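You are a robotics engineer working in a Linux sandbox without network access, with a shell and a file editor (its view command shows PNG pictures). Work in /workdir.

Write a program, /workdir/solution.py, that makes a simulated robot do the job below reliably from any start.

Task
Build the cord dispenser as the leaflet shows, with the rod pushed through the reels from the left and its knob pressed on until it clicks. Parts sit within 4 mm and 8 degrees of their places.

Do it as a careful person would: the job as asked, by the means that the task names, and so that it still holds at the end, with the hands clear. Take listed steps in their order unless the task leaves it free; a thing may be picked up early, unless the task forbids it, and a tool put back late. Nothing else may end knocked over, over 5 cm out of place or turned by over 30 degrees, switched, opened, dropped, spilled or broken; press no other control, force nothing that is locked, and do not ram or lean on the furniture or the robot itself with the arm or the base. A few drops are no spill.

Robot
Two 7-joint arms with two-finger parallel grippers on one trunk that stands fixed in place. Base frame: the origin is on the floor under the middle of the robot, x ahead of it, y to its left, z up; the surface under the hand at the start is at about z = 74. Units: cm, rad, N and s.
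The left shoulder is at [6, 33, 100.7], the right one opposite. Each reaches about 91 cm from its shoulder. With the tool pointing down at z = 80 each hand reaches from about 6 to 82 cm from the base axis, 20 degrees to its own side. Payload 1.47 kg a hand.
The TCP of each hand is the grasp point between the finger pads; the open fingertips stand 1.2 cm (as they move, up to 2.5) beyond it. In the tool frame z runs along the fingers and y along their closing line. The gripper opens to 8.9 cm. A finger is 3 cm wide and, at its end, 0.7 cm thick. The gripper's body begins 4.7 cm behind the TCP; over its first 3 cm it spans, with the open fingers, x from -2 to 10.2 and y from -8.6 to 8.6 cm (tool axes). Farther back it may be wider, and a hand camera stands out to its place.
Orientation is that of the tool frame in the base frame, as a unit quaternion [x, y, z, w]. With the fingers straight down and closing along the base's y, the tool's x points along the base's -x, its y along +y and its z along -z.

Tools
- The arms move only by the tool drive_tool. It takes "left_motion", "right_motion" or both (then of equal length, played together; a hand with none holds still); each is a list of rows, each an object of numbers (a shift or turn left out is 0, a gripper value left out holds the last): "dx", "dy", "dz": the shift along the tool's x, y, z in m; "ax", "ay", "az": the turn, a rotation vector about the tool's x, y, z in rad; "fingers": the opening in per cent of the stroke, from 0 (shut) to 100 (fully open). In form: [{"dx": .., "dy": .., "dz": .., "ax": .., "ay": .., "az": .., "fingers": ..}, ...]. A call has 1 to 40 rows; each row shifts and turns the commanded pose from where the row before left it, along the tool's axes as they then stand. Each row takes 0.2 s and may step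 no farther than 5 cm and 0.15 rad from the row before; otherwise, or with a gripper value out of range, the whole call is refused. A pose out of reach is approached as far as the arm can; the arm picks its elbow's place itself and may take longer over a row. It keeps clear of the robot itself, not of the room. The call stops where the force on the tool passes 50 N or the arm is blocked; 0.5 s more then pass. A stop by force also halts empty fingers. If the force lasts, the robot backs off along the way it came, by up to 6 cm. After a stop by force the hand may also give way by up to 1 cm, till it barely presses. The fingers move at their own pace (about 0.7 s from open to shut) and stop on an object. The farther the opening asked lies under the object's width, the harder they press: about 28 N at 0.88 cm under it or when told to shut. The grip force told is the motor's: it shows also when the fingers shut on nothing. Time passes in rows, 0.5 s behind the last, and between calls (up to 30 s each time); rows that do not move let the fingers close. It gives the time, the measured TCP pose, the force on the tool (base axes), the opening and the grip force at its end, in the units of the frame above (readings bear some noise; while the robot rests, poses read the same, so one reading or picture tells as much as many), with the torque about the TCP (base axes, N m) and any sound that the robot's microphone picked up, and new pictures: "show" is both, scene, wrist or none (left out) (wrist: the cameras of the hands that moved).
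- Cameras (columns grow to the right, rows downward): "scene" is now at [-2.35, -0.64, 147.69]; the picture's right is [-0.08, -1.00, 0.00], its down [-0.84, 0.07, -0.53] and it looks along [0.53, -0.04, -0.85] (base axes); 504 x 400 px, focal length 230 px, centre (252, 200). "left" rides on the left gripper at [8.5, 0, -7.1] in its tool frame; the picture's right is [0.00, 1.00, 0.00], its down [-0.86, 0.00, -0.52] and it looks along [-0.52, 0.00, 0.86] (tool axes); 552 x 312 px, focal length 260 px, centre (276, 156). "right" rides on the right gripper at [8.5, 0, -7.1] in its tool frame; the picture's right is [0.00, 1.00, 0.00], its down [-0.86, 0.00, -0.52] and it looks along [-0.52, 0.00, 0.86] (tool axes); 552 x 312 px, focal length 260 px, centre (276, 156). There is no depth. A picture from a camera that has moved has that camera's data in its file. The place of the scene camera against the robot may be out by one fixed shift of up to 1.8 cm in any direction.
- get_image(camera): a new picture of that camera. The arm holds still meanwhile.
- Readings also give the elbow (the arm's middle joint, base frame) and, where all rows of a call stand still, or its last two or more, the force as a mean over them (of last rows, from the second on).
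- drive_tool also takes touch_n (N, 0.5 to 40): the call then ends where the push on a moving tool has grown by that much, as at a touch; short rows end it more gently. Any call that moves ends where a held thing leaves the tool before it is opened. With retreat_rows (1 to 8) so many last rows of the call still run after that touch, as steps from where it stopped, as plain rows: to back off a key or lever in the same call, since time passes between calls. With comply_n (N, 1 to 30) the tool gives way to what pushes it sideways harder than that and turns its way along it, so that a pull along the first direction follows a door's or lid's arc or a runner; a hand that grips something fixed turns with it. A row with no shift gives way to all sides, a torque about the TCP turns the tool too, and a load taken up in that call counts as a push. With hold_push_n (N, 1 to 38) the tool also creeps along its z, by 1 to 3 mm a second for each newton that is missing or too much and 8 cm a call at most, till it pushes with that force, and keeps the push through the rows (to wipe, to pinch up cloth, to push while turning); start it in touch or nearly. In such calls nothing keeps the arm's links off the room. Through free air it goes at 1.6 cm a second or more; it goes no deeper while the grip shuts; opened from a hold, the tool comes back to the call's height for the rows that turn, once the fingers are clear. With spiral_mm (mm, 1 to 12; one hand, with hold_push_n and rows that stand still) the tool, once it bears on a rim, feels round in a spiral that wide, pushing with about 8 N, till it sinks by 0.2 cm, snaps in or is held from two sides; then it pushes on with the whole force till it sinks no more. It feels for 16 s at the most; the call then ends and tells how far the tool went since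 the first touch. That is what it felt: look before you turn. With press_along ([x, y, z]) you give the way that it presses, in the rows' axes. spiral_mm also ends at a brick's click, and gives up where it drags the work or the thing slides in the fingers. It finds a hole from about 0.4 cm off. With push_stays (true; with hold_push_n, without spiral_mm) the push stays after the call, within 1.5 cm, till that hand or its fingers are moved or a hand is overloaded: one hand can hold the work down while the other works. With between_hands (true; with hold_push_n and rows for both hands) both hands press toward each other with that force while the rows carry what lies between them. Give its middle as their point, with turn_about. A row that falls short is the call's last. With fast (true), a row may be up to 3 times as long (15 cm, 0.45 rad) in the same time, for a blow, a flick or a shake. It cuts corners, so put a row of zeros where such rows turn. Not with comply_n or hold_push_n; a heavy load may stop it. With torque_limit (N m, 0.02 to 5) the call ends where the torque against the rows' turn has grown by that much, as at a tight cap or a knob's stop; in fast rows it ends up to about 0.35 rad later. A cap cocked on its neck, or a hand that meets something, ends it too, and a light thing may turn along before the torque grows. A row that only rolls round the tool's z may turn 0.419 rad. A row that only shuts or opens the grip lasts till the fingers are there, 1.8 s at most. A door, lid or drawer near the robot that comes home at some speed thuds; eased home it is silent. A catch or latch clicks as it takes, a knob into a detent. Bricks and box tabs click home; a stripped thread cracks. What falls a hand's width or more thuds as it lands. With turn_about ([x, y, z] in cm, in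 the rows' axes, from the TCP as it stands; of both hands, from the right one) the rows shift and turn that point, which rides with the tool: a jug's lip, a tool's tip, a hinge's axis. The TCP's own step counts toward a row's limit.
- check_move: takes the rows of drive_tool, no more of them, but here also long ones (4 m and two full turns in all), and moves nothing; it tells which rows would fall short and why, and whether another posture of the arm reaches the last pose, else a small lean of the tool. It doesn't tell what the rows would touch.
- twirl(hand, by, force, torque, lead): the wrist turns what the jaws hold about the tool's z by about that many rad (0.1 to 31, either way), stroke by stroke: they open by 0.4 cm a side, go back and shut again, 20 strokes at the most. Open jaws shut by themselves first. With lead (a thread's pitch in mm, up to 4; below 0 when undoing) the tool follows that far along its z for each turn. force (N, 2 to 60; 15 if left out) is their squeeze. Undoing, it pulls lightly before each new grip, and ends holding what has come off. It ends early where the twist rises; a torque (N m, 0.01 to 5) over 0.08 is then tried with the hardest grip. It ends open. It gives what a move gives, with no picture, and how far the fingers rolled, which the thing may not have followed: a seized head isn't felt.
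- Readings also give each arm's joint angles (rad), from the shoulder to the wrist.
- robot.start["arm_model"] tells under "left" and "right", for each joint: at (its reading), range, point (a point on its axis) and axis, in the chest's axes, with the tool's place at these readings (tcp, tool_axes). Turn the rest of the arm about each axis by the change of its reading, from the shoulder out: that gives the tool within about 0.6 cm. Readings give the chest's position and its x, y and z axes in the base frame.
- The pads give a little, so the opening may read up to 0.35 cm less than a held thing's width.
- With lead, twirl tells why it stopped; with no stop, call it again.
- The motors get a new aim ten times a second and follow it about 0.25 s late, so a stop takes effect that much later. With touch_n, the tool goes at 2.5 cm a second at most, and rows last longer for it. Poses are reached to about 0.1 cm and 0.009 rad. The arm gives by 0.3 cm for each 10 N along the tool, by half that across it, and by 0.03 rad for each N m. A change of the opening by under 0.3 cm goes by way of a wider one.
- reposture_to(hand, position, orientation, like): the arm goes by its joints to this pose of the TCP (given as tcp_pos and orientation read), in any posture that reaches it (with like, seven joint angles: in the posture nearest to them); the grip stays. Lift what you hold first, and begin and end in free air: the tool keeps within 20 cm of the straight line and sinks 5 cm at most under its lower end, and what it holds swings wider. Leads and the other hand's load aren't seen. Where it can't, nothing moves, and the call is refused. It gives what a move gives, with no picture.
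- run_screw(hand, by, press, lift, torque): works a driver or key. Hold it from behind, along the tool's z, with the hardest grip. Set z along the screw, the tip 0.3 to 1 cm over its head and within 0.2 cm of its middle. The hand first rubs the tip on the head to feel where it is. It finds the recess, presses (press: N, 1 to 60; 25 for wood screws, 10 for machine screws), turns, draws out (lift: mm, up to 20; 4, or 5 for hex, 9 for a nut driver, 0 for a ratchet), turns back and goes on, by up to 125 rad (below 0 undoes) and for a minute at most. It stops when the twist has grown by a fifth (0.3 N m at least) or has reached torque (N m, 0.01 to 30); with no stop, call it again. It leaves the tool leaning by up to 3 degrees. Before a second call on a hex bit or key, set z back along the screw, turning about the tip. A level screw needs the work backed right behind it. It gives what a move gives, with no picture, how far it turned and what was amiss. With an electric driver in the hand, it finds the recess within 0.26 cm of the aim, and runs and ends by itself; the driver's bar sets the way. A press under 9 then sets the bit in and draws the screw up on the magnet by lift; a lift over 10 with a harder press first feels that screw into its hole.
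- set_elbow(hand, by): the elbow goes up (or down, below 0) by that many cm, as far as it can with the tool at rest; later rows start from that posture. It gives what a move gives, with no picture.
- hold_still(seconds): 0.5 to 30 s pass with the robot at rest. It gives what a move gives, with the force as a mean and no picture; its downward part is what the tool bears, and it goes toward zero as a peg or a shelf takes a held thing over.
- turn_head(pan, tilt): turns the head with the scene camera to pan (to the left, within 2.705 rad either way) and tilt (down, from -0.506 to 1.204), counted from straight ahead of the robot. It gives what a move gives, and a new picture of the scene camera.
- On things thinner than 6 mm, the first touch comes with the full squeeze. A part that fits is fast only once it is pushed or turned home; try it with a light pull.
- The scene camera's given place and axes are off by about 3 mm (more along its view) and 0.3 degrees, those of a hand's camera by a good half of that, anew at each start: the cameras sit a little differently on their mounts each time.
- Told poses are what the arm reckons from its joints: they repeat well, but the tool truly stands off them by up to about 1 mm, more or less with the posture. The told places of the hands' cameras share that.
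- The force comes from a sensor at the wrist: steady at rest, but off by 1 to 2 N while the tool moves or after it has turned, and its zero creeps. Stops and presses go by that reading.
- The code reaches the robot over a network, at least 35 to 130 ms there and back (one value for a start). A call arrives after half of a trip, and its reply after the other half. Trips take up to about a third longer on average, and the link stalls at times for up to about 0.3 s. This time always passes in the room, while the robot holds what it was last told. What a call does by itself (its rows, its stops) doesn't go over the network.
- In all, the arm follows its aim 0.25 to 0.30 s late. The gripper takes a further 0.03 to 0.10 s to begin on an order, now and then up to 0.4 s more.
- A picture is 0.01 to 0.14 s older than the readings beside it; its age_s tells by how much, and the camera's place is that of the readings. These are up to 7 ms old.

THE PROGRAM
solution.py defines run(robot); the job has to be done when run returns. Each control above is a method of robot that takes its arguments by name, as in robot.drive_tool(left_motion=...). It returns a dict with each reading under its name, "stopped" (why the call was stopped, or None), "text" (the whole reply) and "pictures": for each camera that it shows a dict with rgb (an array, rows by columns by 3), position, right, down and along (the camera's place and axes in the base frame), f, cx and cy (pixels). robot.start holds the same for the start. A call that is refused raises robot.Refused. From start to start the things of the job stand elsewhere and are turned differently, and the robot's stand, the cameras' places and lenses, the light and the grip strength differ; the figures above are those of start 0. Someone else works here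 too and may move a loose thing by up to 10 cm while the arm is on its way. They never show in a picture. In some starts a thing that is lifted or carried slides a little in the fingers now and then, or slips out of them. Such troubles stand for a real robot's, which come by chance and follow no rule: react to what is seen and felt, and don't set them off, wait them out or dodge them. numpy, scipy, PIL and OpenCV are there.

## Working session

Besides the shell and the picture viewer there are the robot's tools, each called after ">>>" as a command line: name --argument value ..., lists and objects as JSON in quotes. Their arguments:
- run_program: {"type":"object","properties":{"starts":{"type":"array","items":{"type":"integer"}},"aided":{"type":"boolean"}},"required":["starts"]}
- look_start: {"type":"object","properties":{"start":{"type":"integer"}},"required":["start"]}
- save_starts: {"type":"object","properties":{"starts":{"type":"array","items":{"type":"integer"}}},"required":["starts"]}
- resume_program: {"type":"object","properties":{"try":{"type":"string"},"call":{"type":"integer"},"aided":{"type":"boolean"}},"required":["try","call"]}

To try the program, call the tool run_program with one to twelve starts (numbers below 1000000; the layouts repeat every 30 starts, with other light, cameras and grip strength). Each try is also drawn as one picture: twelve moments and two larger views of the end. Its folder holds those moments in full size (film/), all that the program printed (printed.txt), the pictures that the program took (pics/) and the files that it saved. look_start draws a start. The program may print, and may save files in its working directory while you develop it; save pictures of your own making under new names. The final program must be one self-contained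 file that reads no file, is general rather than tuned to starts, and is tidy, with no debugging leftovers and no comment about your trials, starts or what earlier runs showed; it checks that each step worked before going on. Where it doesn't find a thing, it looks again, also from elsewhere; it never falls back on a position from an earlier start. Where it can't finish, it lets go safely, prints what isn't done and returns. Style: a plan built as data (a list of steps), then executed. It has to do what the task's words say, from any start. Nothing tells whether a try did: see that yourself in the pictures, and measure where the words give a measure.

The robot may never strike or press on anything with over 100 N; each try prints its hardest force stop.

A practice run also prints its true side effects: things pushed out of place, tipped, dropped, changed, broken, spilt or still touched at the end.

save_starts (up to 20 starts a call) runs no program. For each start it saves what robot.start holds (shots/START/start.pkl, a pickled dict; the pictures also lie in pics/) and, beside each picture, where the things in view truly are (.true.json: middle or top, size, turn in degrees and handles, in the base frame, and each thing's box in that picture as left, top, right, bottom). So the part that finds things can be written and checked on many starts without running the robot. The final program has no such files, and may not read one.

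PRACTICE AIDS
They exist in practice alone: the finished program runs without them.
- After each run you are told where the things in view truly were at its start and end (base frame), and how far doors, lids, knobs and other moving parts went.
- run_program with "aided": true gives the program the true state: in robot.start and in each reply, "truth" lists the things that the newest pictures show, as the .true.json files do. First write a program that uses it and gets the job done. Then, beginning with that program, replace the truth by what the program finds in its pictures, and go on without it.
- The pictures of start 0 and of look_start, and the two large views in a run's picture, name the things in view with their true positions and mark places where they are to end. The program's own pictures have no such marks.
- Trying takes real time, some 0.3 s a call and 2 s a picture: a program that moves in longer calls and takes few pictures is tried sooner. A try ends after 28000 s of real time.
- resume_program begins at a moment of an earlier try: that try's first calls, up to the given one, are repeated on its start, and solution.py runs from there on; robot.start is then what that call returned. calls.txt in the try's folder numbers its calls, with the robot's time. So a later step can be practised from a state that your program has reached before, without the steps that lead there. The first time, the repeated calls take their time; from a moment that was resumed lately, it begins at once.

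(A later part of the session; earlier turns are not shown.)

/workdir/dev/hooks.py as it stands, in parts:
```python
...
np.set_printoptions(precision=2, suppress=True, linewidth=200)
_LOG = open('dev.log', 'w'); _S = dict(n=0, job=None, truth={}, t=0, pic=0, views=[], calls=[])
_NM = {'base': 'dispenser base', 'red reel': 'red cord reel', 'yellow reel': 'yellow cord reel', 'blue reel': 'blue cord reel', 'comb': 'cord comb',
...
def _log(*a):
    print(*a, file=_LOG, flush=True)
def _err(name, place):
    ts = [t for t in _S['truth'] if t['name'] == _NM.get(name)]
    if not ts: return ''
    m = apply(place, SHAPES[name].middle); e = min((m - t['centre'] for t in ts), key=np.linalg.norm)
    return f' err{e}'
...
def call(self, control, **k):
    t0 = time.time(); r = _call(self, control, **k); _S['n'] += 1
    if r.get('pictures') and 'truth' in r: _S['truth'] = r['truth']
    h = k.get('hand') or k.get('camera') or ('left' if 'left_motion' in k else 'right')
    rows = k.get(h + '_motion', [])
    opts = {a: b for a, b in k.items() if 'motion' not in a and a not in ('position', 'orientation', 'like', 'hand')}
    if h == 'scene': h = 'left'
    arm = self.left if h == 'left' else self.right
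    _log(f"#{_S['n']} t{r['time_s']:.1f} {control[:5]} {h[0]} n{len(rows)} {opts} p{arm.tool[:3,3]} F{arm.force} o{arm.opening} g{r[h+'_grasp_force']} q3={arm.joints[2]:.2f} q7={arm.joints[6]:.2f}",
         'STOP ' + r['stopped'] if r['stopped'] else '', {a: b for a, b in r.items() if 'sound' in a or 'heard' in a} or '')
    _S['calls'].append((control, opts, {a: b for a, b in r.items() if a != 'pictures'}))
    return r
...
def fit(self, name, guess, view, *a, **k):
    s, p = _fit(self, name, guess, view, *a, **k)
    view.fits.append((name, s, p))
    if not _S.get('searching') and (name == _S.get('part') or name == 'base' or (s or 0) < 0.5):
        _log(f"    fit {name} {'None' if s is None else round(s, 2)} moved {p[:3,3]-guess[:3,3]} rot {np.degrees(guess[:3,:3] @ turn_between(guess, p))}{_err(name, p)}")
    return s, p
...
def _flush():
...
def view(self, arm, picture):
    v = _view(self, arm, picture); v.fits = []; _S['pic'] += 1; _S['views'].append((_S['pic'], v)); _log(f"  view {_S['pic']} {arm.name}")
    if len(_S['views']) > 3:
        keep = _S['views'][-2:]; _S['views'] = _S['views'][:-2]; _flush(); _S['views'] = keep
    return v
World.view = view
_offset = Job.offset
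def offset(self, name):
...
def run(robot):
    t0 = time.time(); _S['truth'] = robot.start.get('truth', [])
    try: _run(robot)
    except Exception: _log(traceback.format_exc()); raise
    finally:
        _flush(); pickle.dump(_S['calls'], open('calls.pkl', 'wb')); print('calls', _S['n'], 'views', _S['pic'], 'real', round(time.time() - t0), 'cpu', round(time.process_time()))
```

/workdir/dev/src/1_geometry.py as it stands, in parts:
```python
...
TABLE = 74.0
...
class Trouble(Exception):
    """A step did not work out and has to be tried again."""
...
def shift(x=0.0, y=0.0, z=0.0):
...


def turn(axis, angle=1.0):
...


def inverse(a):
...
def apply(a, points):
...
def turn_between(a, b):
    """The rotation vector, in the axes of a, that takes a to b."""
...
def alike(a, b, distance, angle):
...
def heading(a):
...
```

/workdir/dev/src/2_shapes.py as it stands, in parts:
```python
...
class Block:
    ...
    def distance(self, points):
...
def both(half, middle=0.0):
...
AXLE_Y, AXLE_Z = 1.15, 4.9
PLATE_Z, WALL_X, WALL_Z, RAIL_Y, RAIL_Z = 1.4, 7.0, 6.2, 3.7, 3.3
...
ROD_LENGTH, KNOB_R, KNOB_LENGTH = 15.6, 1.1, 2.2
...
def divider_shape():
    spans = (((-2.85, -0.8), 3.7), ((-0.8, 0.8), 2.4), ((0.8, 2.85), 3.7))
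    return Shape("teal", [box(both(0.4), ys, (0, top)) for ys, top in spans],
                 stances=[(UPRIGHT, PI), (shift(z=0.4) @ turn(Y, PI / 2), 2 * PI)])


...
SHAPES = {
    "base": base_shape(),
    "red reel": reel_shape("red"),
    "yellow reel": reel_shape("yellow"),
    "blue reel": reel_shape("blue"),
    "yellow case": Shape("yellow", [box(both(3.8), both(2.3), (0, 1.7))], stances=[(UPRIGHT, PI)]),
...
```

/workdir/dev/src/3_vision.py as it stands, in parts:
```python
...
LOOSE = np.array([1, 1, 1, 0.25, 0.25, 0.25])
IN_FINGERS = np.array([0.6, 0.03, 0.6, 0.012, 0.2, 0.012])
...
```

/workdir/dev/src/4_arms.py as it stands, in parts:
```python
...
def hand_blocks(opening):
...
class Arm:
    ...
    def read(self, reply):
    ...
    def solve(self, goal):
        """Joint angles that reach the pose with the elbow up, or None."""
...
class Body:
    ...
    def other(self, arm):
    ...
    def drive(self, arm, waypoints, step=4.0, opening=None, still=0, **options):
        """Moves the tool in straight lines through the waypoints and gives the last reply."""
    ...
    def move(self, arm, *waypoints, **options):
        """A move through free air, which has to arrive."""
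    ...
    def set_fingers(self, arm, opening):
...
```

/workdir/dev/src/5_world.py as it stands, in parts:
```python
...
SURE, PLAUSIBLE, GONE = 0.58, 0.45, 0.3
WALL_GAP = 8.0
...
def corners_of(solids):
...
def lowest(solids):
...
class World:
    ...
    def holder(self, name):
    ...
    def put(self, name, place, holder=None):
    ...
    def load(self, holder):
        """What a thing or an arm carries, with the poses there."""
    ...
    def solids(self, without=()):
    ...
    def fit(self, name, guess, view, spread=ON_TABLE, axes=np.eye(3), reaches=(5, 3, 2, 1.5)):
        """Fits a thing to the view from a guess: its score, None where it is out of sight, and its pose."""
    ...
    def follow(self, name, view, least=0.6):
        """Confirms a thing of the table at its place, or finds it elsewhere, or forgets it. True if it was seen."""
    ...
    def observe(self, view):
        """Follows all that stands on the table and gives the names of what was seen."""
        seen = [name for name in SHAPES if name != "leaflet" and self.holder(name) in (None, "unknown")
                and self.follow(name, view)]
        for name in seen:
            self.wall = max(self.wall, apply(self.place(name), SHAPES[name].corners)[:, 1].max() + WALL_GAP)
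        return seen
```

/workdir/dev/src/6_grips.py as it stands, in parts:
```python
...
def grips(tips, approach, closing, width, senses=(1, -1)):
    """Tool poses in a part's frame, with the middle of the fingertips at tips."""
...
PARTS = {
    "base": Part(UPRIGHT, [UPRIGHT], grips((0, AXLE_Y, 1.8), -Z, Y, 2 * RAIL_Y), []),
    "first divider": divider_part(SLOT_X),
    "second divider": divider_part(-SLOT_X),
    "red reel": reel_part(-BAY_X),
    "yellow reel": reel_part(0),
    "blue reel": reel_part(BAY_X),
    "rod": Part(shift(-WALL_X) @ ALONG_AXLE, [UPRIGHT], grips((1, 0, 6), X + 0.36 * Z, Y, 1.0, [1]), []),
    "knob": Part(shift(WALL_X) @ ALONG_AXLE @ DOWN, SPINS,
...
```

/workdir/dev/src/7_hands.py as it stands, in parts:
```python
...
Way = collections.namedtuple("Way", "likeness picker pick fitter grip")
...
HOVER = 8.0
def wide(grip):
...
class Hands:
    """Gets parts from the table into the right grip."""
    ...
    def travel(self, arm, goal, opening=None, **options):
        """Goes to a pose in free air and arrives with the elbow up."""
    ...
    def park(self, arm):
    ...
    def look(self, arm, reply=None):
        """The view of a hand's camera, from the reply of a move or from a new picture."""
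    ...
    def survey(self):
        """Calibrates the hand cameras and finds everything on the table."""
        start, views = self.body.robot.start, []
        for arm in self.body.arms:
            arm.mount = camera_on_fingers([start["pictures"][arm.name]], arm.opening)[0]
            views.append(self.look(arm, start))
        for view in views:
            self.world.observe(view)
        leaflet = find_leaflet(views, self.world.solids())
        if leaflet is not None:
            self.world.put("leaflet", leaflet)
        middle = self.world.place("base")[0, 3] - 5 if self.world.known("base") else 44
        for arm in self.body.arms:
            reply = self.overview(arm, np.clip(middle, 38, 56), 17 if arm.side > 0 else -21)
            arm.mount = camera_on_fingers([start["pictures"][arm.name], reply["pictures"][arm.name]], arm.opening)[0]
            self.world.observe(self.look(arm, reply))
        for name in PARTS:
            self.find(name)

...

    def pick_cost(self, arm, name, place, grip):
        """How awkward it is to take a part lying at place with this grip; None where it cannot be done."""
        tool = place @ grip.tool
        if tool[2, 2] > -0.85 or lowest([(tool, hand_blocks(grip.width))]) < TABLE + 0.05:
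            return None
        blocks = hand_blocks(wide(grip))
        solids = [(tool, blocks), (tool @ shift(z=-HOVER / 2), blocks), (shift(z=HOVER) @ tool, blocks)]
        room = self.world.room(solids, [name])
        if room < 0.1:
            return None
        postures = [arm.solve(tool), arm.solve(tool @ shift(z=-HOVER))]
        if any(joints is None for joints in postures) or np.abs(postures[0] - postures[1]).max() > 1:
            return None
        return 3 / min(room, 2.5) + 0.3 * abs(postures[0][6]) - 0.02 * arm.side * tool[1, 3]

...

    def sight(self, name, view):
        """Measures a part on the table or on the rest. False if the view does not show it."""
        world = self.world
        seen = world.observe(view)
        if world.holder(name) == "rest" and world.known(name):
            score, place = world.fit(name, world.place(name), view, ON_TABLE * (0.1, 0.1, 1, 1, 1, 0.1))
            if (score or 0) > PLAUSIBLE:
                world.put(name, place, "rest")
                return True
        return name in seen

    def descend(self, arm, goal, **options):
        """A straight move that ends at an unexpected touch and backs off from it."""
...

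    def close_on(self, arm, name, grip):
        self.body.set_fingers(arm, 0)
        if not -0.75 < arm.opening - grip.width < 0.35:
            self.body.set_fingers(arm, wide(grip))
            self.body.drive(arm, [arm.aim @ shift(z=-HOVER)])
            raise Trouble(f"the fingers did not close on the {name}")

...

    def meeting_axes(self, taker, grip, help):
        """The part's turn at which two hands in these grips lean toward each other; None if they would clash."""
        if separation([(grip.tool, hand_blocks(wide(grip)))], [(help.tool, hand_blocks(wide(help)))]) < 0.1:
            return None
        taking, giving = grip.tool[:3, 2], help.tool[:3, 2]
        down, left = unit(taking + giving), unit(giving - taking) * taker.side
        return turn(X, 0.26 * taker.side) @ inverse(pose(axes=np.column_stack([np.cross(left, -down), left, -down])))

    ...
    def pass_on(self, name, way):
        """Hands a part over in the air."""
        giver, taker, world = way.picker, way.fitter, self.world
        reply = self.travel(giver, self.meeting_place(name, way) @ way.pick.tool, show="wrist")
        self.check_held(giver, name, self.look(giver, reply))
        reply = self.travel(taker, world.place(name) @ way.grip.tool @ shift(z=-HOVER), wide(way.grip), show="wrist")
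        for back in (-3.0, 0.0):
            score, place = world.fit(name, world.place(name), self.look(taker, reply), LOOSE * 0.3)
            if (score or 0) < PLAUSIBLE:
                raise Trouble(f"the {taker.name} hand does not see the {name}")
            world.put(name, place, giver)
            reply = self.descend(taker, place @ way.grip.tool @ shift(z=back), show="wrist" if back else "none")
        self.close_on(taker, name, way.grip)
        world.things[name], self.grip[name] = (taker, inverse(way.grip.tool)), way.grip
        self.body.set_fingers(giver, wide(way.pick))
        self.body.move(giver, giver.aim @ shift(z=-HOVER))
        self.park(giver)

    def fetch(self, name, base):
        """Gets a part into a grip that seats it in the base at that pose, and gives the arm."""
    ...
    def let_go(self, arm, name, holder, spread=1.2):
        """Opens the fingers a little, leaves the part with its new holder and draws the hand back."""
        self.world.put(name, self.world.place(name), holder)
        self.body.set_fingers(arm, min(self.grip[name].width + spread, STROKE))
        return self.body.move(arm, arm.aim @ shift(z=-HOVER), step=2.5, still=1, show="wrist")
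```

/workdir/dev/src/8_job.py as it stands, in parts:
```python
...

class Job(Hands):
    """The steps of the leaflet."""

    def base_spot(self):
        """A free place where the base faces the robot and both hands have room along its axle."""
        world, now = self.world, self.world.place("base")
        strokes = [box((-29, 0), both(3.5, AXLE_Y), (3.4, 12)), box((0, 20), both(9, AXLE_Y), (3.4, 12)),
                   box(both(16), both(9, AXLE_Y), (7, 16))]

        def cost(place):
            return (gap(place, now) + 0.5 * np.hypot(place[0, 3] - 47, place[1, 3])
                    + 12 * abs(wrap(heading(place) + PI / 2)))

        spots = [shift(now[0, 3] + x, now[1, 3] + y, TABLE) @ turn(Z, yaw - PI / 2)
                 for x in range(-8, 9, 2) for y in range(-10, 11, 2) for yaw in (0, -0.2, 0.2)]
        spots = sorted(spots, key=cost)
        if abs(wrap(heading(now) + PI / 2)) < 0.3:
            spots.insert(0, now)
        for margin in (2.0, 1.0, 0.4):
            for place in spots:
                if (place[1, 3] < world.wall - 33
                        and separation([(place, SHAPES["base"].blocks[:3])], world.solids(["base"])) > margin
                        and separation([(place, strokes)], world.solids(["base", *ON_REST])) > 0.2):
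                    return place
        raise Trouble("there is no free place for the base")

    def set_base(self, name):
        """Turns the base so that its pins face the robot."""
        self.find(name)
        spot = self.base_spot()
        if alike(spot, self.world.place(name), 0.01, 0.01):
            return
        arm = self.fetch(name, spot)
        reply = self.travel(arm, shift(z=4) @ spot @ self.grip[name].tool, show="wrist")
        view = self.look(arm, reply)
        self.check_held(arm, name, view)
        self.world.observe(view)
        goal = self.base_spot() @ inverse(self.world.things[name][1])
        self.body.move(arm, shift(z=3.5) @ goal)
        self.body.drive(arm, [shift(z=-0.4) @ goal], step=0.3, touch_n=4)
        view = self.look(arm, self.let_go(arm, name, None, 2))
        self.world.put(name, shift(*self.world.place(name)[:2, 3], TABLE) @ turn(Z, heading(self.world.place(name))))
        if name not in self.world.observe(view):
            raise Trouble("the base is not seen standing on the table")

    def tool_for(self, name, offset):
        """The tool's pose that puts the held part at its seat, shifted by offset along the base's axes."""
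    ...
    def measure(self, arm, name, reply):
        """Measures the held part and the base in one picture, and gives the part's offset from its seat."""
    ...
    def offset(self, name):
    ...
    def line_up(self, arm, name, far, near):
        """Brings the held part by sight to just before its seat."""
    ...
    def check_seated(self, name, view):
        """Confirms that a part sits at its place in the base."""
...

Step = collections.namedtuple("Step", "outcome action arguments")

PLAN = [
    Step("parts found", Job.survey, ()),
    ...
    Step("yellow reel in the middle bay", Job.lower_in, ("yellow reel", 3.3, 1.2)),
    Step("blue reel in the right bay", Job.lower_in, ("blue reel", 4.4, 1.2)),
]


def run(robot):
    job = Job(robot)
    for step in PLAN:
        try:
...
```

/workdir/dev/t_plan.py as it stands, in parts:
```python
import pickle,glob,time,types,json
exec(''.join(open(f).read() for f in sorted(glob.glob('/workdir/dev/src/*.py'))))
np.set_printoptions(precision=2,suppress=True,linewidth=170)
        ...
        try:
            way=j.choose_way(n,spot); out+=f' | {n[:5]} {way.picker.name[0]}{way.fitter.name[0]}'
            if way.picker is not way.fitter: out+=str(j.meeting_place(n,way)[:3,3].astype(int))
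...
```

View /tmp/m.png

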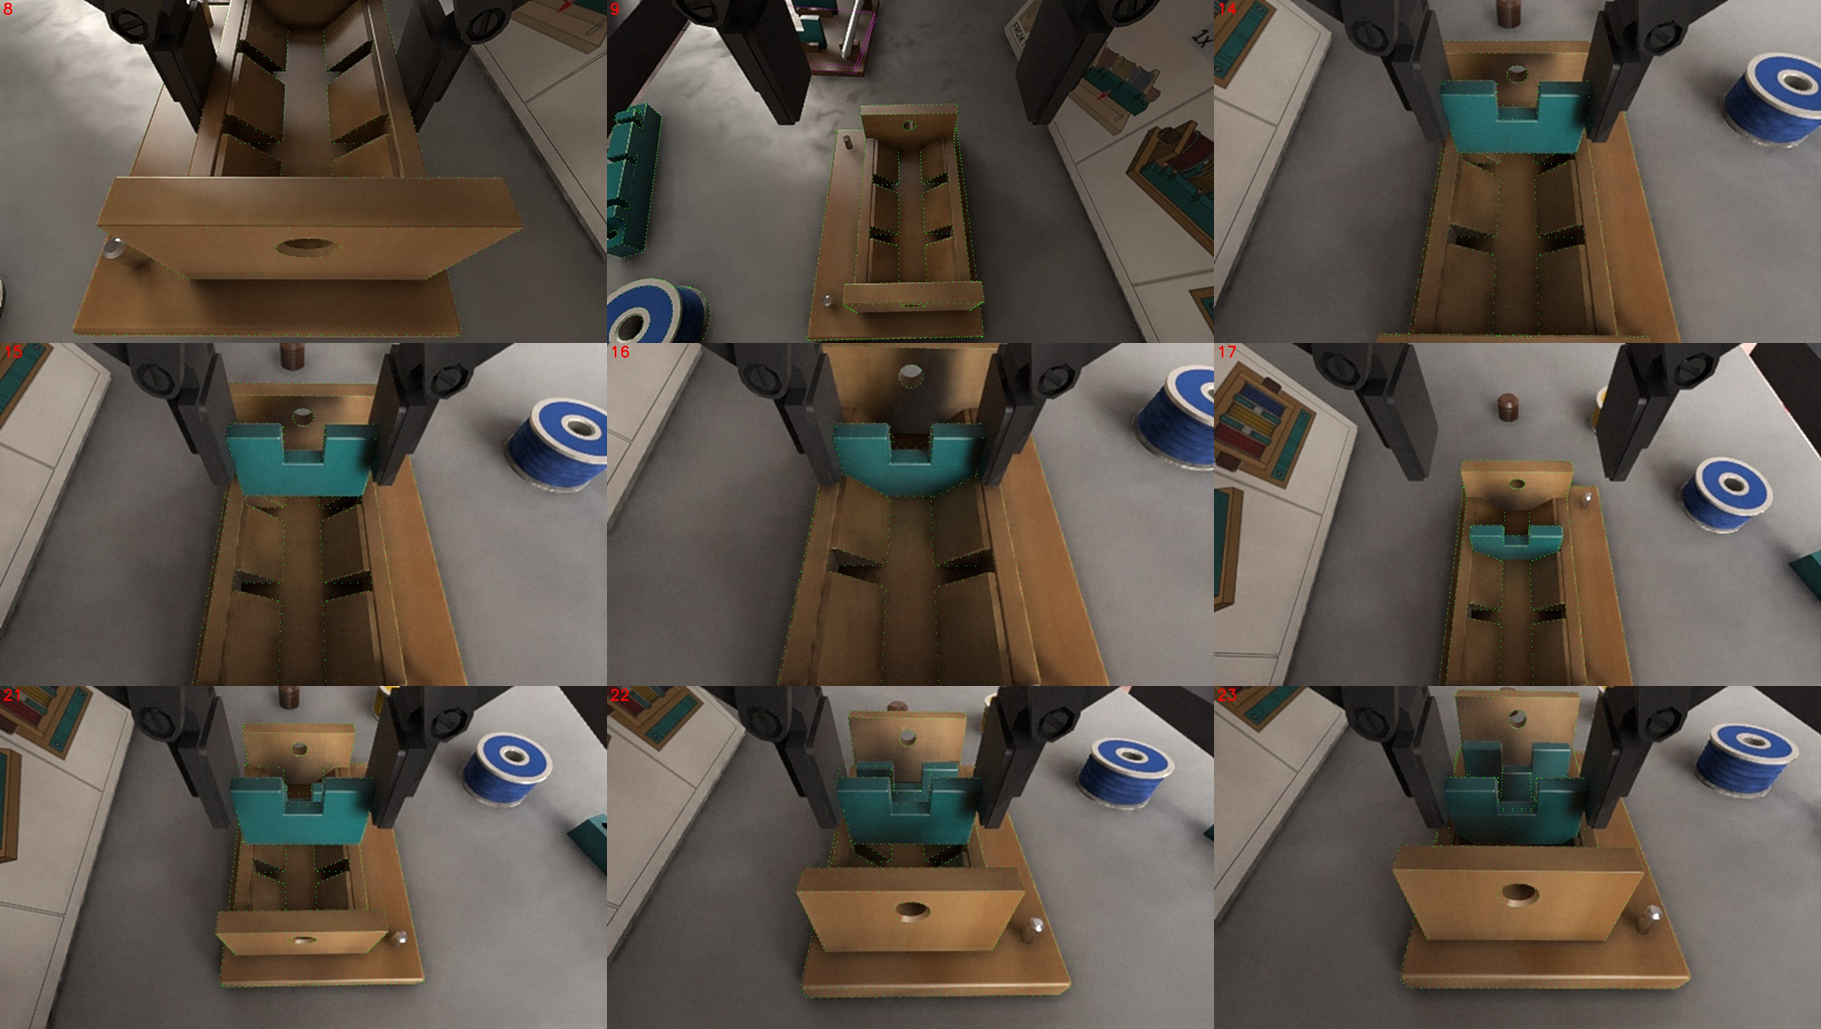

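```bash
cd /workdir && ls runs/009_start0/pics | grep png | tr '\n' ' '; python - <<'EOF'
from PIL import Image
d='/workdir/runs/009_start0/'
W=Image.new('RGB',(1800,1400))
for k,(f,sc) in enumerate((('ov_014.jpg',1),('ov_021.jpg',1),('pics/032_left.png',2),('pics/045_left.png',2))):
    im=Image.open(d+f).convert('RGB')
    if sc==2: im=im.rotate(180).resize((1104,624),Image.BICUBIC)
    W.paste(im.crop((372,90,732,370)).resize((900,700),Image.BICUBIC).point(lambda v:255*(v/255)**.7),((k%2)*900,(k//2)*700))
W.save('/tmp/m.png')
EOF
```

```text
000_left.png 000_right.png 000_scene.png 002_left.png 005_right.png 012_right.png 014_right.png 017_right.png 021_right.png 026_right.png 033_left.png 035_left.png 038_left.png 041_left.png 042_left.png 043_left.png 046_left.png 048_left.png 052_left.png 054_left.png 057_left.png 060_left.png 061_left.png 063_left.png Traceback (most recent call last):
  File "<stdin>", line 5, in <module>
    fp = builtins.open(filename, "rb")
FileNotFoundError: [Errno 2] No such file or directory: '/workdir/runs/009_start0/pics/032_left.png'
```

View /tmp/m.png

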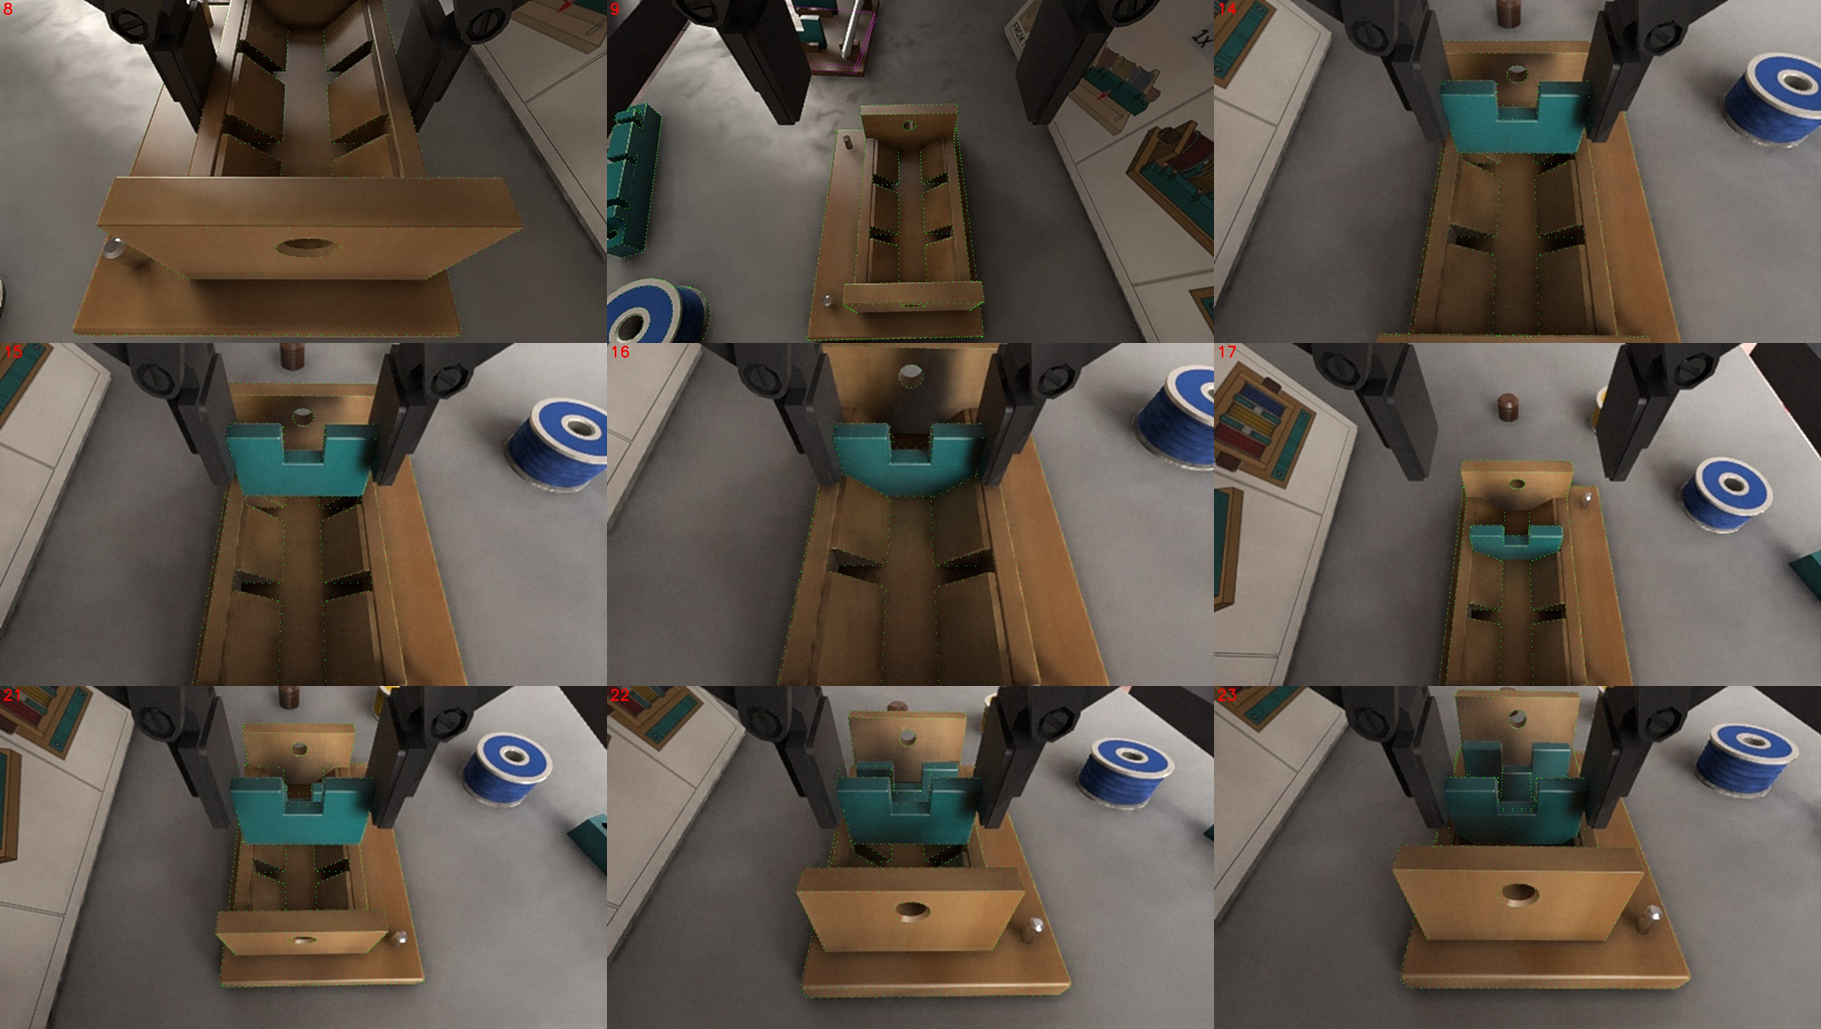

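```bash
cd /workdir && python - <<'EOF'
from PIL import Image
d='/workdir/runs/009_start0/'
W=Image.new('RGB',(1440,1120))
for k,(f,sc) in enumerate((('ov_014.jpg',1),('ov_021.jpg',1),('pics/042_left.png',2),('pics/060_left.png',2))):
    im=Image.open(d+f).convert('RGB')
    if sc==2: im=im.rotate(180).resize((1104,624),Image.BICUBIC)
    W.paste(im.crop((372,90,732,370)).resize((720,560),Image.BICUBIC).point(lambda v:255*(v/255)**.7),((k%2)*720,(k//2)*560))
W.save('/tmp/m.png')
EOF
```

```text
(no output)
```

View /tmp/m.png

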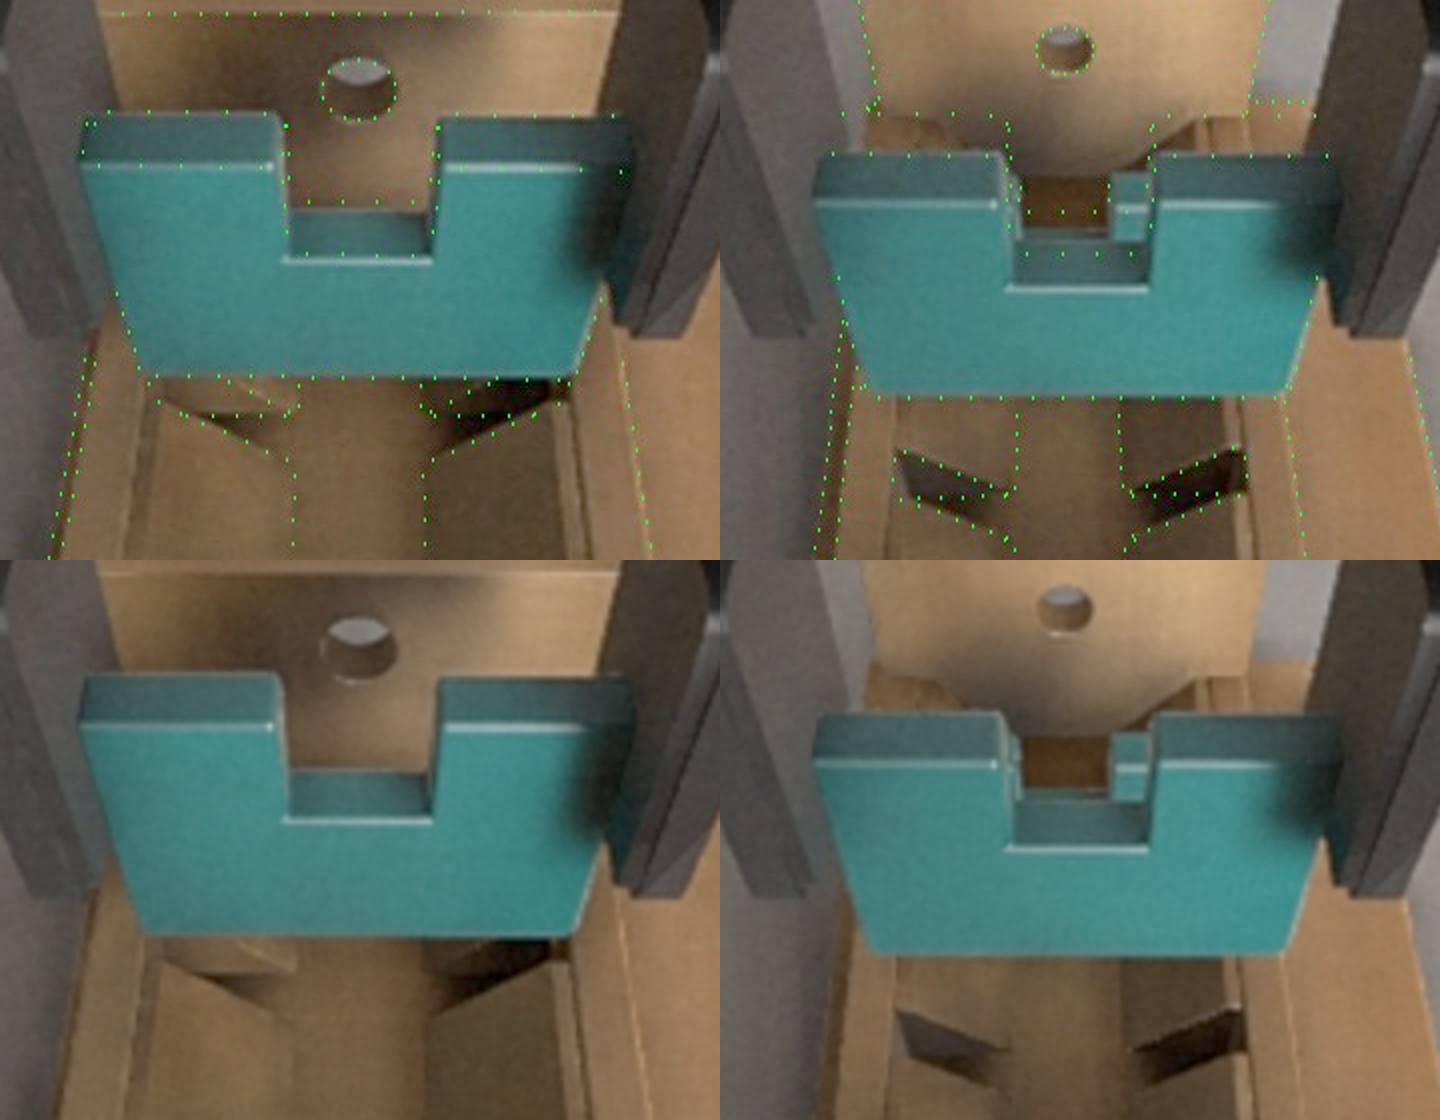

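```bash
cd /workdir
python - <<'EOF'
import pickle
C=pickle.load(open('/workdir/runs/009_start0/calls.pkl','rb'))
print(C[34][2].keys()); print(C[34][2]['text'][:1500])
for t in C[36][2]['truth']:
    if t['name'] in('divider','dispenser base'): print(t)
print(C[18][2]['text'][:400])
import glob,json
print(sorted({round(json.load(open(f))['f']) for f in glob.glob('/workdir/shots/*/pics/000_left.json')}))
EOF
python - <<'EOF'
def sub(p,old,new,count=1):
    p='/workdir/dev/'+p; s=open(p).read(); assert old in s,(p,old); open(p,'w').write(s.replace(old,new))
sub('src/2_shapes.py','((-0.8, 0.8), 2.4)','((-0.8, 0.8), 2.3)')
sub('src/6_grips.py','grips((1, 0, 6), X + 0.36 * Z, Y, 1.0, [1])','grips((1, 0, 6), X + 0.27 * Z, Y, 1.0, [1])')
sub('src/5_world.py','''        for name in seen:
            self.wall = max(self.wall, apply(self.place(name), SHAPES[name].corners)[:, 1].max() + WALL_GAP)
''','''        if "rest" in seen:
            self.wall = max(self.wall, corners_of(self.solids(["leaflet"]))[:, 1].max() + WALL_GAP)
''')
s=open('/workdir/dev/src/7_hands.py').read()
old=s[s.index("    def pick_cost"):s.index("    def sight(")]
sub('src/7_hands.py',old,'''    def pick_posture(self, arm, name, place, grip):
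        """The room round the hand and its wrist's angle on taking a part that lies at place; None where it can't."""
        tool = place @ grip.tool
        if tool[2, 2] > -0.85 or lowest([(tool, hand_blocks(grip.width))]) < TABLE + 0.05:
            return None
        room = self.world.room([(shift(z=up) @ tool, hand_blocks(wide(grip))) for up in (0, 3, HOVER)], [name])
        if room < 0.1:
            return None
        low, high = arm.solve(tool), arm.solve(shift(z=HOVER) @ tool)
        return None if low is None or high is None or np.abs(low - high).max() > 1 else (room, low[6])

    def fit_posture(self, arm, name, grip, base):
        """The same for seating a part in the base."""
        tool = base @ PARTS[name].seat @ grip.tool
        joints = arm.solve(tool)
        room = self.world.room([(tool, hand_blocks(grip.width))], [name, "base"])
        return None if joints is None or room < 0.1 or arm.side * tool[1, 2] > 0.2 else (room, joints[6])

    def choose_way(self, name, base):
        """The least awkward way to get a part into a grip that seats it, by one hand or else by both."""
        part, place = PARTS[name], self.world.place(name)
        fits = [(arm, grip, posture) for arm in self.body.arms for grip in part.grips
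                if (posture := self.fit_posture(arm, name, grip, base))]
        direct = [(arm, grip, arm, grip, posture) for arm, grip, posture in fits]
        passed = [(self.body.other(arm), help, arm, grip, posture) for arm, grip, posture in fits
                  for help in part.helps if self.meeting_axes(arm, grip, help) is not None]
        for options in (direct, passed):
            ways = []
            for (picker, pick, fitter, grip, (fit_room, fit_wrist)), likeness in itertools.product(options, part.likenesses):
                if posture := self.pick_posture(picker, name, place @ likeness, pick):
                    room, wrist = posture
                    cost = (3 / min(room, 2.5) + 1 / min(fit_room, 2.5) + 0.2 * (abs(wrist) + abs(fit_wrist))
                            + 0.2 * abs(wrist - fit_wrist) * (picker is fitter) - 0.03 * picker.side * place[1, 3])
                    ways.append((cost, Way(likeness, picker, pick, fitter, grip)))
            if ways:
                return min(ways, key=lambda way: way[0])[1]
        raise Trouble(f"there is no way to take hold of the {name}")

''')
s=open('/workdir/dev/src/7_hands.py').read()
old=s[s.index("    def close_on"):s.index("    def meeting_axes(")]
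sub('src/7_hands.py',old,'''    def close_on(self, arm, name, grip, way_out):
        self.body.set_fingers(arm, 0)
        if not -0.75 < arm.opening - grip.width < 0.35:
            self.body.set_fingers(arm, wide(grip))
            self.body.drive(arm, [way_out])
            raise Trouble(f"the fingers did not close on the {name}")
        self.world.things[name], self.grip[name] = (arm, inverse(grip.tool)), grip

    def pick(self, name, way):
        """Takes a part up. False if it was not lying as thought, so that the way has to be chosen anew."""
        arm, world = way.picker, self.world
        self.park(self.body.other(arm))
        world.put(name, world.place(name) @ way.likeness, world.holder(name))
        thought = world.place(name)
        reply = self.travel(arm, shift(z=HOVER) @ thought @ way.pick.tool, wide(way.pick), show="wrist")
        if not self.sight(name, self.look(arm, reply)):
            raise Trouble(f"the {name} is not where it was")
        if not alike(world.place(name), thought, 1.2, 0.2) or not self.pick_posture(arm, name, world.place(name), way.pick):
            return False
        thought = world.place(name)
        goal = thought @ way.pick.tool
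        self.body.move(arm, shift(z=HOVER - 2) @ goal)
        score, place = world.fit(name, thought, self.look(arm, self.descend(arm, goal, show="wrist")))
        if (score or 0) < GONE or not alike(place, thought, 0.5, 0.1):
            self.body.move(arm, shift(z=HOVER) @ goal)
            return False
        self.close_on(arm, name, way.pick, shift(z=HOVER) @ goal)
        reply = self.body.drive(arm, [shift(z=5) @ arm.aim], step=1.5, still=1, show="wrist")
        self.check_held(arm, name, self.look(arm, reply))
        return True

    def check_held(self, arm, name, view):
        """Measures how a part sits in the fingers, where it may have slid or turned since the last look."""
        world, before = self.world, self.world.place(name)

        def tried(x, z, pitch):
            guess = arm.tool @ shift(x, 0, z) @ turn(Y, pitch) @ world.things[name][1]
            score, place = world.fit(name, guess, view, IN_FINGERS, arm.tool[:3, :3], (3, 2, 1.5))
            change = np.linalg.norm(apply(place, SHAPES[name].middle) - apply(before, SHAPES[name].middle))
            return (score or 0) - 0.04 * change - 0.1 * np.linalg.norm(turn_between(before, place)), place

        if arm.opening > self.grip[name].width - 0.8:
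            score, place = tried(0, 0, 0)
            if score < SURE + 0.1 or not alike(place, before, 0.15, 0.025):
                starts = itertools.product((-0.5, 0, 0.5), (-0.4, 0, 0.35, 0.7, 1.1, 1.5), (-0.15, 0, 0.15))
                score, place = max((tried(*start) for start in starts), key=lambda item: item[0])
            if score > GONE:
                return world.put(name, place, arm)
        raise Trouble(f"the {name} has slipped")

''')
sub('src/7_hands.py','''        self.close_on(taker, name, way.grip)
        world.things[name], self.grip[name] = (taker, inverse(way.grip.tool)), way.grip
''','''        self.close_on(taker, name, way.grip, taker.aim @ shift(z=-HOVER))
''')
sub('src/7_hands.py','''return self.body.move(arm, arm.aim @ shift(z=-HOVER), step=2.5''','''return self.body.move(arm, shift(z=HOVER) @ arm.aim, step=2.5''')
sub('src/7_hands.py','''            self.world.put("leaflet", leaflet)
''','''            self.world.put("leaflet", leaflet)
            for name in self.world.load(None):
                if name != "leaflet" and SHAPES["leaflet"].blocks[0].distance(
                        apply(inverse(leaflet), self.world.place(name)[None, :3, 3] + Z)) < 0:
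                    del self.world.things[name]
''')
sub('src/8_job.py','''        world, now = self.world, self.world.place("base")
''','''        world, now = self.world, upright_on_table(self.world.place("base"))
''')
sub('src/8_job.py','''if alike(spot, self.world.place(name), 0.01, 0.01):''','''if alike(spot, self.world.place(name), 0.5, 0.05):''')
sub('src/8_job.py','''self.world.put(name, shift(*self.world.place(name)[:2, 3], TABLE) @ turn(Z, heading(self.world.place(name))))''','''self.world.put(name, upright_on_table(self.world.place(name)))''')
sub('src/8_job.py','''for margin in (2.0, 1.0, 0.4):''','''for margin in (3.0, 1.5, 0.4):''')
sub('src/8_job.py','''shift(z=-0.4) @ goal''','''shift(z=-0.6) @ goal''')
sub('src/8_job.py','''class Job(Hands):''','''def upright_on_table(place):
    return shift(*place[:2, 3], TABLE) @ turn(Z, heading(place))


class Job(Hands):''')
sub('src/8_job.py','''

Step = collections''','''
    def start_rod(self, name):
        """Feeds the rod through the left wall and the first reels, as far as the fingers on its shaft allow."""
        arm = self.fetch(name, self.world.place("base") @ shift(-8))
        self.line_up(arm, name, -(ROD_LENGTH + 3) * X, -(ROD_LENGTH + 0.6) * X)
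        self.body.move(arm, self.tool_for(name, -(ROD_LENGTH + 0.4) * X))
        for left in (13.5, 8.0):
            reply = self.body.drive(arm, [self.tool_for(name, -left * X)], step=0.4, still=1, touch_n=10, show="wrist")
            if self.measure(arm, name, reply)[0] < -left - 0.6:
                raise Trouble("the rod does not go in")
        view = self.look(arm, self.let_go(arm, name, "base", 1.5))
        self.world.follow("base", view, 0.2)
        self.world.put(name, self.world.fit(name, self.world.place(name), view, LOOSE * 0.3)[1], "base")

    def behind_head(self, out):
        """The pose at which the shut fingers touch the rod's head while the rod stands out by that much."""
        tips = (-WALL_X - KNOB_LENGTH - 1.5 - out, AXLE_Y, AXLE_Z - 1.2)
        return self.world.place("base") @ grips(tips, -Z, Y, 0, [1])[0].tool

    def push_rod(self, name):
        """Pushes the rod home by its head."""
        arm, out = self.body.left, -self.offset(name)[0]
        self.travel(arm, shift(z=5) @ self.behind_head(out + 1.2), 0)
        self.descend(arm, self.behind_head(out + 1.2))
        reply = self.body.drive(arm, [self.behind_head(-0.1)], step=0.5, still=1, touch_n=15, show="wrist")
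        self.check_seated(name, self.look(arm, reply))

    def press_knob(self, name):
        """Presses the knob on against the left hand, which backs the rod's head."""
        arm = self.fetch(name, self.world.place("base"))
        backer = self.body.other(arm)
        self.travel(backer, shift(z=5) @ self.behind_head(1), 0)
        self.world.follow("base", self.look(backer, self.descend(backer, self.behind_head(1), show="wrist")), 0.2)
        self.body.drive(backer, [self.behind_head(0)], step=0.3, touch_n=10)
        self.line_up(arm, name, 4.5 * X, 2.2 * X)
        self.body.move(arm, self.tool_for(name, 2.0 * X))
        for depth in (1.0, 0.6, 0.3, 0.0, -0.3, -0.6):
            reply = self.body.drive(arm, [self.tool_for(name, depth * X)], step=0.2, still=2, touch_n=30)
            if "click" in reply["text"]:
                break
        self.measure(arm, name, None)
        view = self.look(arm, self.let_go(arm, name, "base", 1.5))
        self.body.move(backer, self.behind_head(1.5), shift(z=HOVER) @ self.behind_head(1.5))
        self.check_seated(name, view)

    def finish(self):
        for arm in self.body.arms:
            self.park(arm)


Step = collections''')
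sub('src/8_job.py','''("blue reel", 4.4, 1.2)),
''','''("blue reel", 4.4, 1.2)),
    Step("rod started from the left", Job.start_rod, ("rod",)),
    Step("rod pushed through", Job.push_rod, ("rod",)),
    Step("knob clicked on", Job.press_knob, ("knob",)),
    Step("comb on its pins", Job.lower_in, ("comb", 1.8, 0.7)),
    Step("hands clear", Job.finish, ()),
''')
sub('hooks.py','''    if len(_S['views']) > 3:''','''    _S['raw'].append(dict(n=_S['pic'], arm=arm.name, picture=dict(picture), mount=arm.mount, arms={a.name: (a.tool, a.opening) for a in self.body.arms}, truth=_S['truth'],
                          things={k: (h.name if isinstance(h, Arm) else h, l) for k, (h, l) in self.things.items()}))
    if len(_S['views']) > 3:''')
sub('hooks.py','views=[], calls=[])','views=[], calls=[], raw=[])')
sub('hooks.py',"_flush(); pickle.dump(","_flush(); pickle.dump(_S['raw'], open('views.pkl', 'wb')); pickle.dump(")
sub('hooks.py','''    if not _S.get('searching') and''','''    if not _S.get('searching') and not _S.get('holding') and''')
sub('hooks.py','''_offset = Job.offset''','''_held = Hands.check_held
def check_held(self, arm, name, view):
    before = self.world.things[name][1]; _S['holding'] = True; n0 = len(view.fits)
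    try: _held(self, arm, name, view)
    finally:
        _S['holding'] = False; now = self.world.things[name][1]; fits = view.fits[n0:]; place = self.world.place(name); m = SHAPES[name].middle
        s = [f[1] or 0 for f in fits if alike(f[2], place, 1e-6, 1e-6)]
        del view.fits[n0:]; view.fits.append((name, (s or [0])[0], place)); nom = inverse(self.grip[name].tool)
        _log(f"    held {name} {np.round(s[:1], 2)} first {(fits[0][1] or 0) if fits else -1:.2f} tries {len(fits)} moved {apply(now, m) - apply(before, m)} from nominal {apply(now, m) - apply(nom, m)} rot {np.degrees(nom[:3,:3] @ turn_between(nom, now))}{_err(name, place)}")
Hands.check_held = check_held
_offset = Job.offset''')
sub('hooks.py','''{a: b for a, b in r.items() if 'sound' in a or 'heard' in a} or '')''','''[l for l in r['text'].split('\\n') if any(w in l for w in ('sound', 'click', 'thud', 'heard'))] or '')''')
sub('hooks.py',''''STOP ' + r['stopped'] if''',''''STOP ' + r['stopped'][:90] if''')
EOF
sed -i "s/if n!='leaflet': w.wall=.*/if n=='rest': w.wall=max(w.wall,corners_of(w.solids(['leaflet']))[:,1].max()+WALL_GAP)/; s/way=j.choose_way(n,spot)/way=j.choose_way(n,spot@shift(-8 if n=='rod' else 0))/" dev/t_plan.py
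dev/build.sh dev/hooks.py; export OMP_NUM_THREADS=1 OPENBLAS_NUM_THREADS=1; python dev/t_plan.py 0 3 8 12 16 > /tmp/a.txt 2>&1 & python dev/t_plan.py 19 20 27 28 10 > /tmp/b.txt 2>&1; wait; cat /tmp/a.txt /tmp/b.txt
```

```text
dict_keys(['stopped', 'text', 'time_s', 'left_tcp_pos', 'left_orientation', 'left_force', 'left_ft_torque', 'left_opening', 'left_grasp_force', 'left_joint angles', 'left_elbow', 'right_tcp_pos', 'right_orientation', 'right_force', 'right_ft_torque', 'right_opening', 'right_grasp_force', 'right_joint angles', 'right_elbow', "left joints allow a turn about the tool's z of", 'chest position', 'chest axes', 'head pan, tilt', 'stopped in row 11 (left hand)', 'truth'])
time_s: 87.7
left_tcp_pos: [54.67, -5.47, 79.64]
left_orientation: [0.699, 0.715, -0.004, -0.004]
left_force: [-0.4, 0.2, 0.6]
left_ft_torque: [0.01, -0.04, 0.0]
left_opening: 5.68
left_grasp_force: 28.1
left_joint angles: [0.738, 0.709, -0.091, 1.536, 0.084, 0.909, 2.21]
left_elbow: [23.41, 17.9, 119.61]
right_tcp_pos: [35.98, -30.03, 97.94]
right_orientation: [0.707, -0.707, -0.001, 0.0]
right_force: [-0.1, -0.1, 0.2]
right_ft_torque: [0.02, 0.01, 0.0]
right_opening: 8.84
right_grasp_force: 0.0
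right_joint angles: [0.325, -0.611, -0.192, 2.539, -0.115, 1.208, 1.778]
right_elbow: [-5.6, -38.01, 127.67]
left joints allow a turn about the tool's z of: [5.76, -1.222]
chest position: [-0.02, -0.01, 100.69]
chest axes: [[1.0, 0.0, 0.0], [0.0, 1.0, 0.0], [0.0, 0.0, 1.0]]
head pan, tilt: [-0.08, 1.009]
stopped in row 11 (left hand): the force on the tool changed by as much as was asked; the commanded pose now lies on the row's line, as far along as the tool got
{'name': 'dispenser base', 'centre': [53.4, -3.1, 77.1], 'size': [17.0, 11.3, 6.2], 'yaw': -89.0, 'tilt': 0, 'foot_top_z': [74.0, 80.2]}
{'name': 'divider', 'centre': [42.1, 25.4, 76.6], 'size': [0.8, 5.7, 3.7], 'yaw': -93.0, 'tilt': 0, 'foot_top_z': [74.8, 78.5]}
{'name': 'divider', 'centre': [54.7, -5.3, 77.4], 'size': [0.8, 5.7, 3.7], 'yaw': 91.0, 'tilt': 0, 'foot_top_z': [75.6, 79.3]}
time_s: 48.5
left_tcp_pos: [35.99, 20.97, 97.98]
left_orientation: [0.706, 0.708, 0.001, 0.001]
left_force: [0.3, 0.1, -0.6]
left_mean force: [0.35, -0.02, -0.53]
left_ft_torque: [0.12, -0.06, 0.0]
left_opening: 8.87
left_grasp_force: 0.1
left_joint angles: [0.567, -0.524, -0.161, 2.484, -0.087, 1.176, 2.033]
left_elbow: [-2.11, 39.21, 128.69]
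right_tcp_pos: [54.82, -3.13, 81.12]
right_orientation
[260]
1422 solution.py
0 wall 40 base d[0. 0.] -90 | base rr | first ll | secon ll | red r rl[44 -2 85] | yello rl[44 -2 85] | blue  rl[ 40 -14  85] | rod ll | knob rr | comb ll 9s
3 wall 38 base d[0. 0.] -92 | base rr | first ll | secon ll | red r rl[56 -6 85] | yello rl[60 -6 85] | blue  rl[ 40 -22  85] | rod ll | knob rr | comb ll 9s
8 wall 41 base d[0. 0.] -92 | base ll | first ll | secon ll | red r rl[44 -2 85] | yello rl[44 -2 85] | blue  rl[44 -2 85] | rod ll | knob rr | comb rr 12s
12 wall 38 base d[ 8. -2.] -101 | base ll | first ll | secon ll | red r rl[36  2 85] | yello rl[ 52 -18  85] | blue  rl[ 44 -14  85] | rod ll | knob rr | comb rr 5s
16 wall 45 base d[-2.  8.] -90 | base rr | first ll | secon ll | red r rl[ 44 -10  85] | yello rl[ 44 -10  85] | blue  rl[ 44 -10  85] | rod ll | knob rr | comb rr 9s
19 wall 38 base d[ 0. -2.] -90 | base rr | first ll | secon ll | red r rl[ 36 -10  85] | yello rl[ 36 -10  85] | blue  rl[ 36 -10  85] | rod ll | knob rr | comb ll 5s
20 wall 54 base d[0. 0.] -90 | base ll | first ll | secon ll | red r rl[ 36 -22  85] | yello rl[ 56 -14  85] | blue  rl[ 36 -10  85] | rod ll | knob rr | comb ll 5s
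27 wall 49 base d[-2.  0.] -101 | base rr | first ll | secon ll | red r rl[ 44 -10  85] | yello rl[ 44 -10  85] | blue  rl[ 40 -14  85] | rod ll | knob rr | comb ll 5s
28 wall 43 base d[0. 0.] -90 | base ll | first ll | secon ll | red r rl[56 -6 85] | yello rl[ 48 -22  85] | blue  rl[ 48 -22  85] | rod ll | knob rr | comb FAIL no way to t 9s
10 wall 44 base d[0. 0.] -90 | base ll | first ll | secon ll | red r rl[ 36 -22  85] | yello rl[ 40 -14  85] | blue  rl[ 40 -14  85] | rod ll | knob rr | comb ll 9s
```

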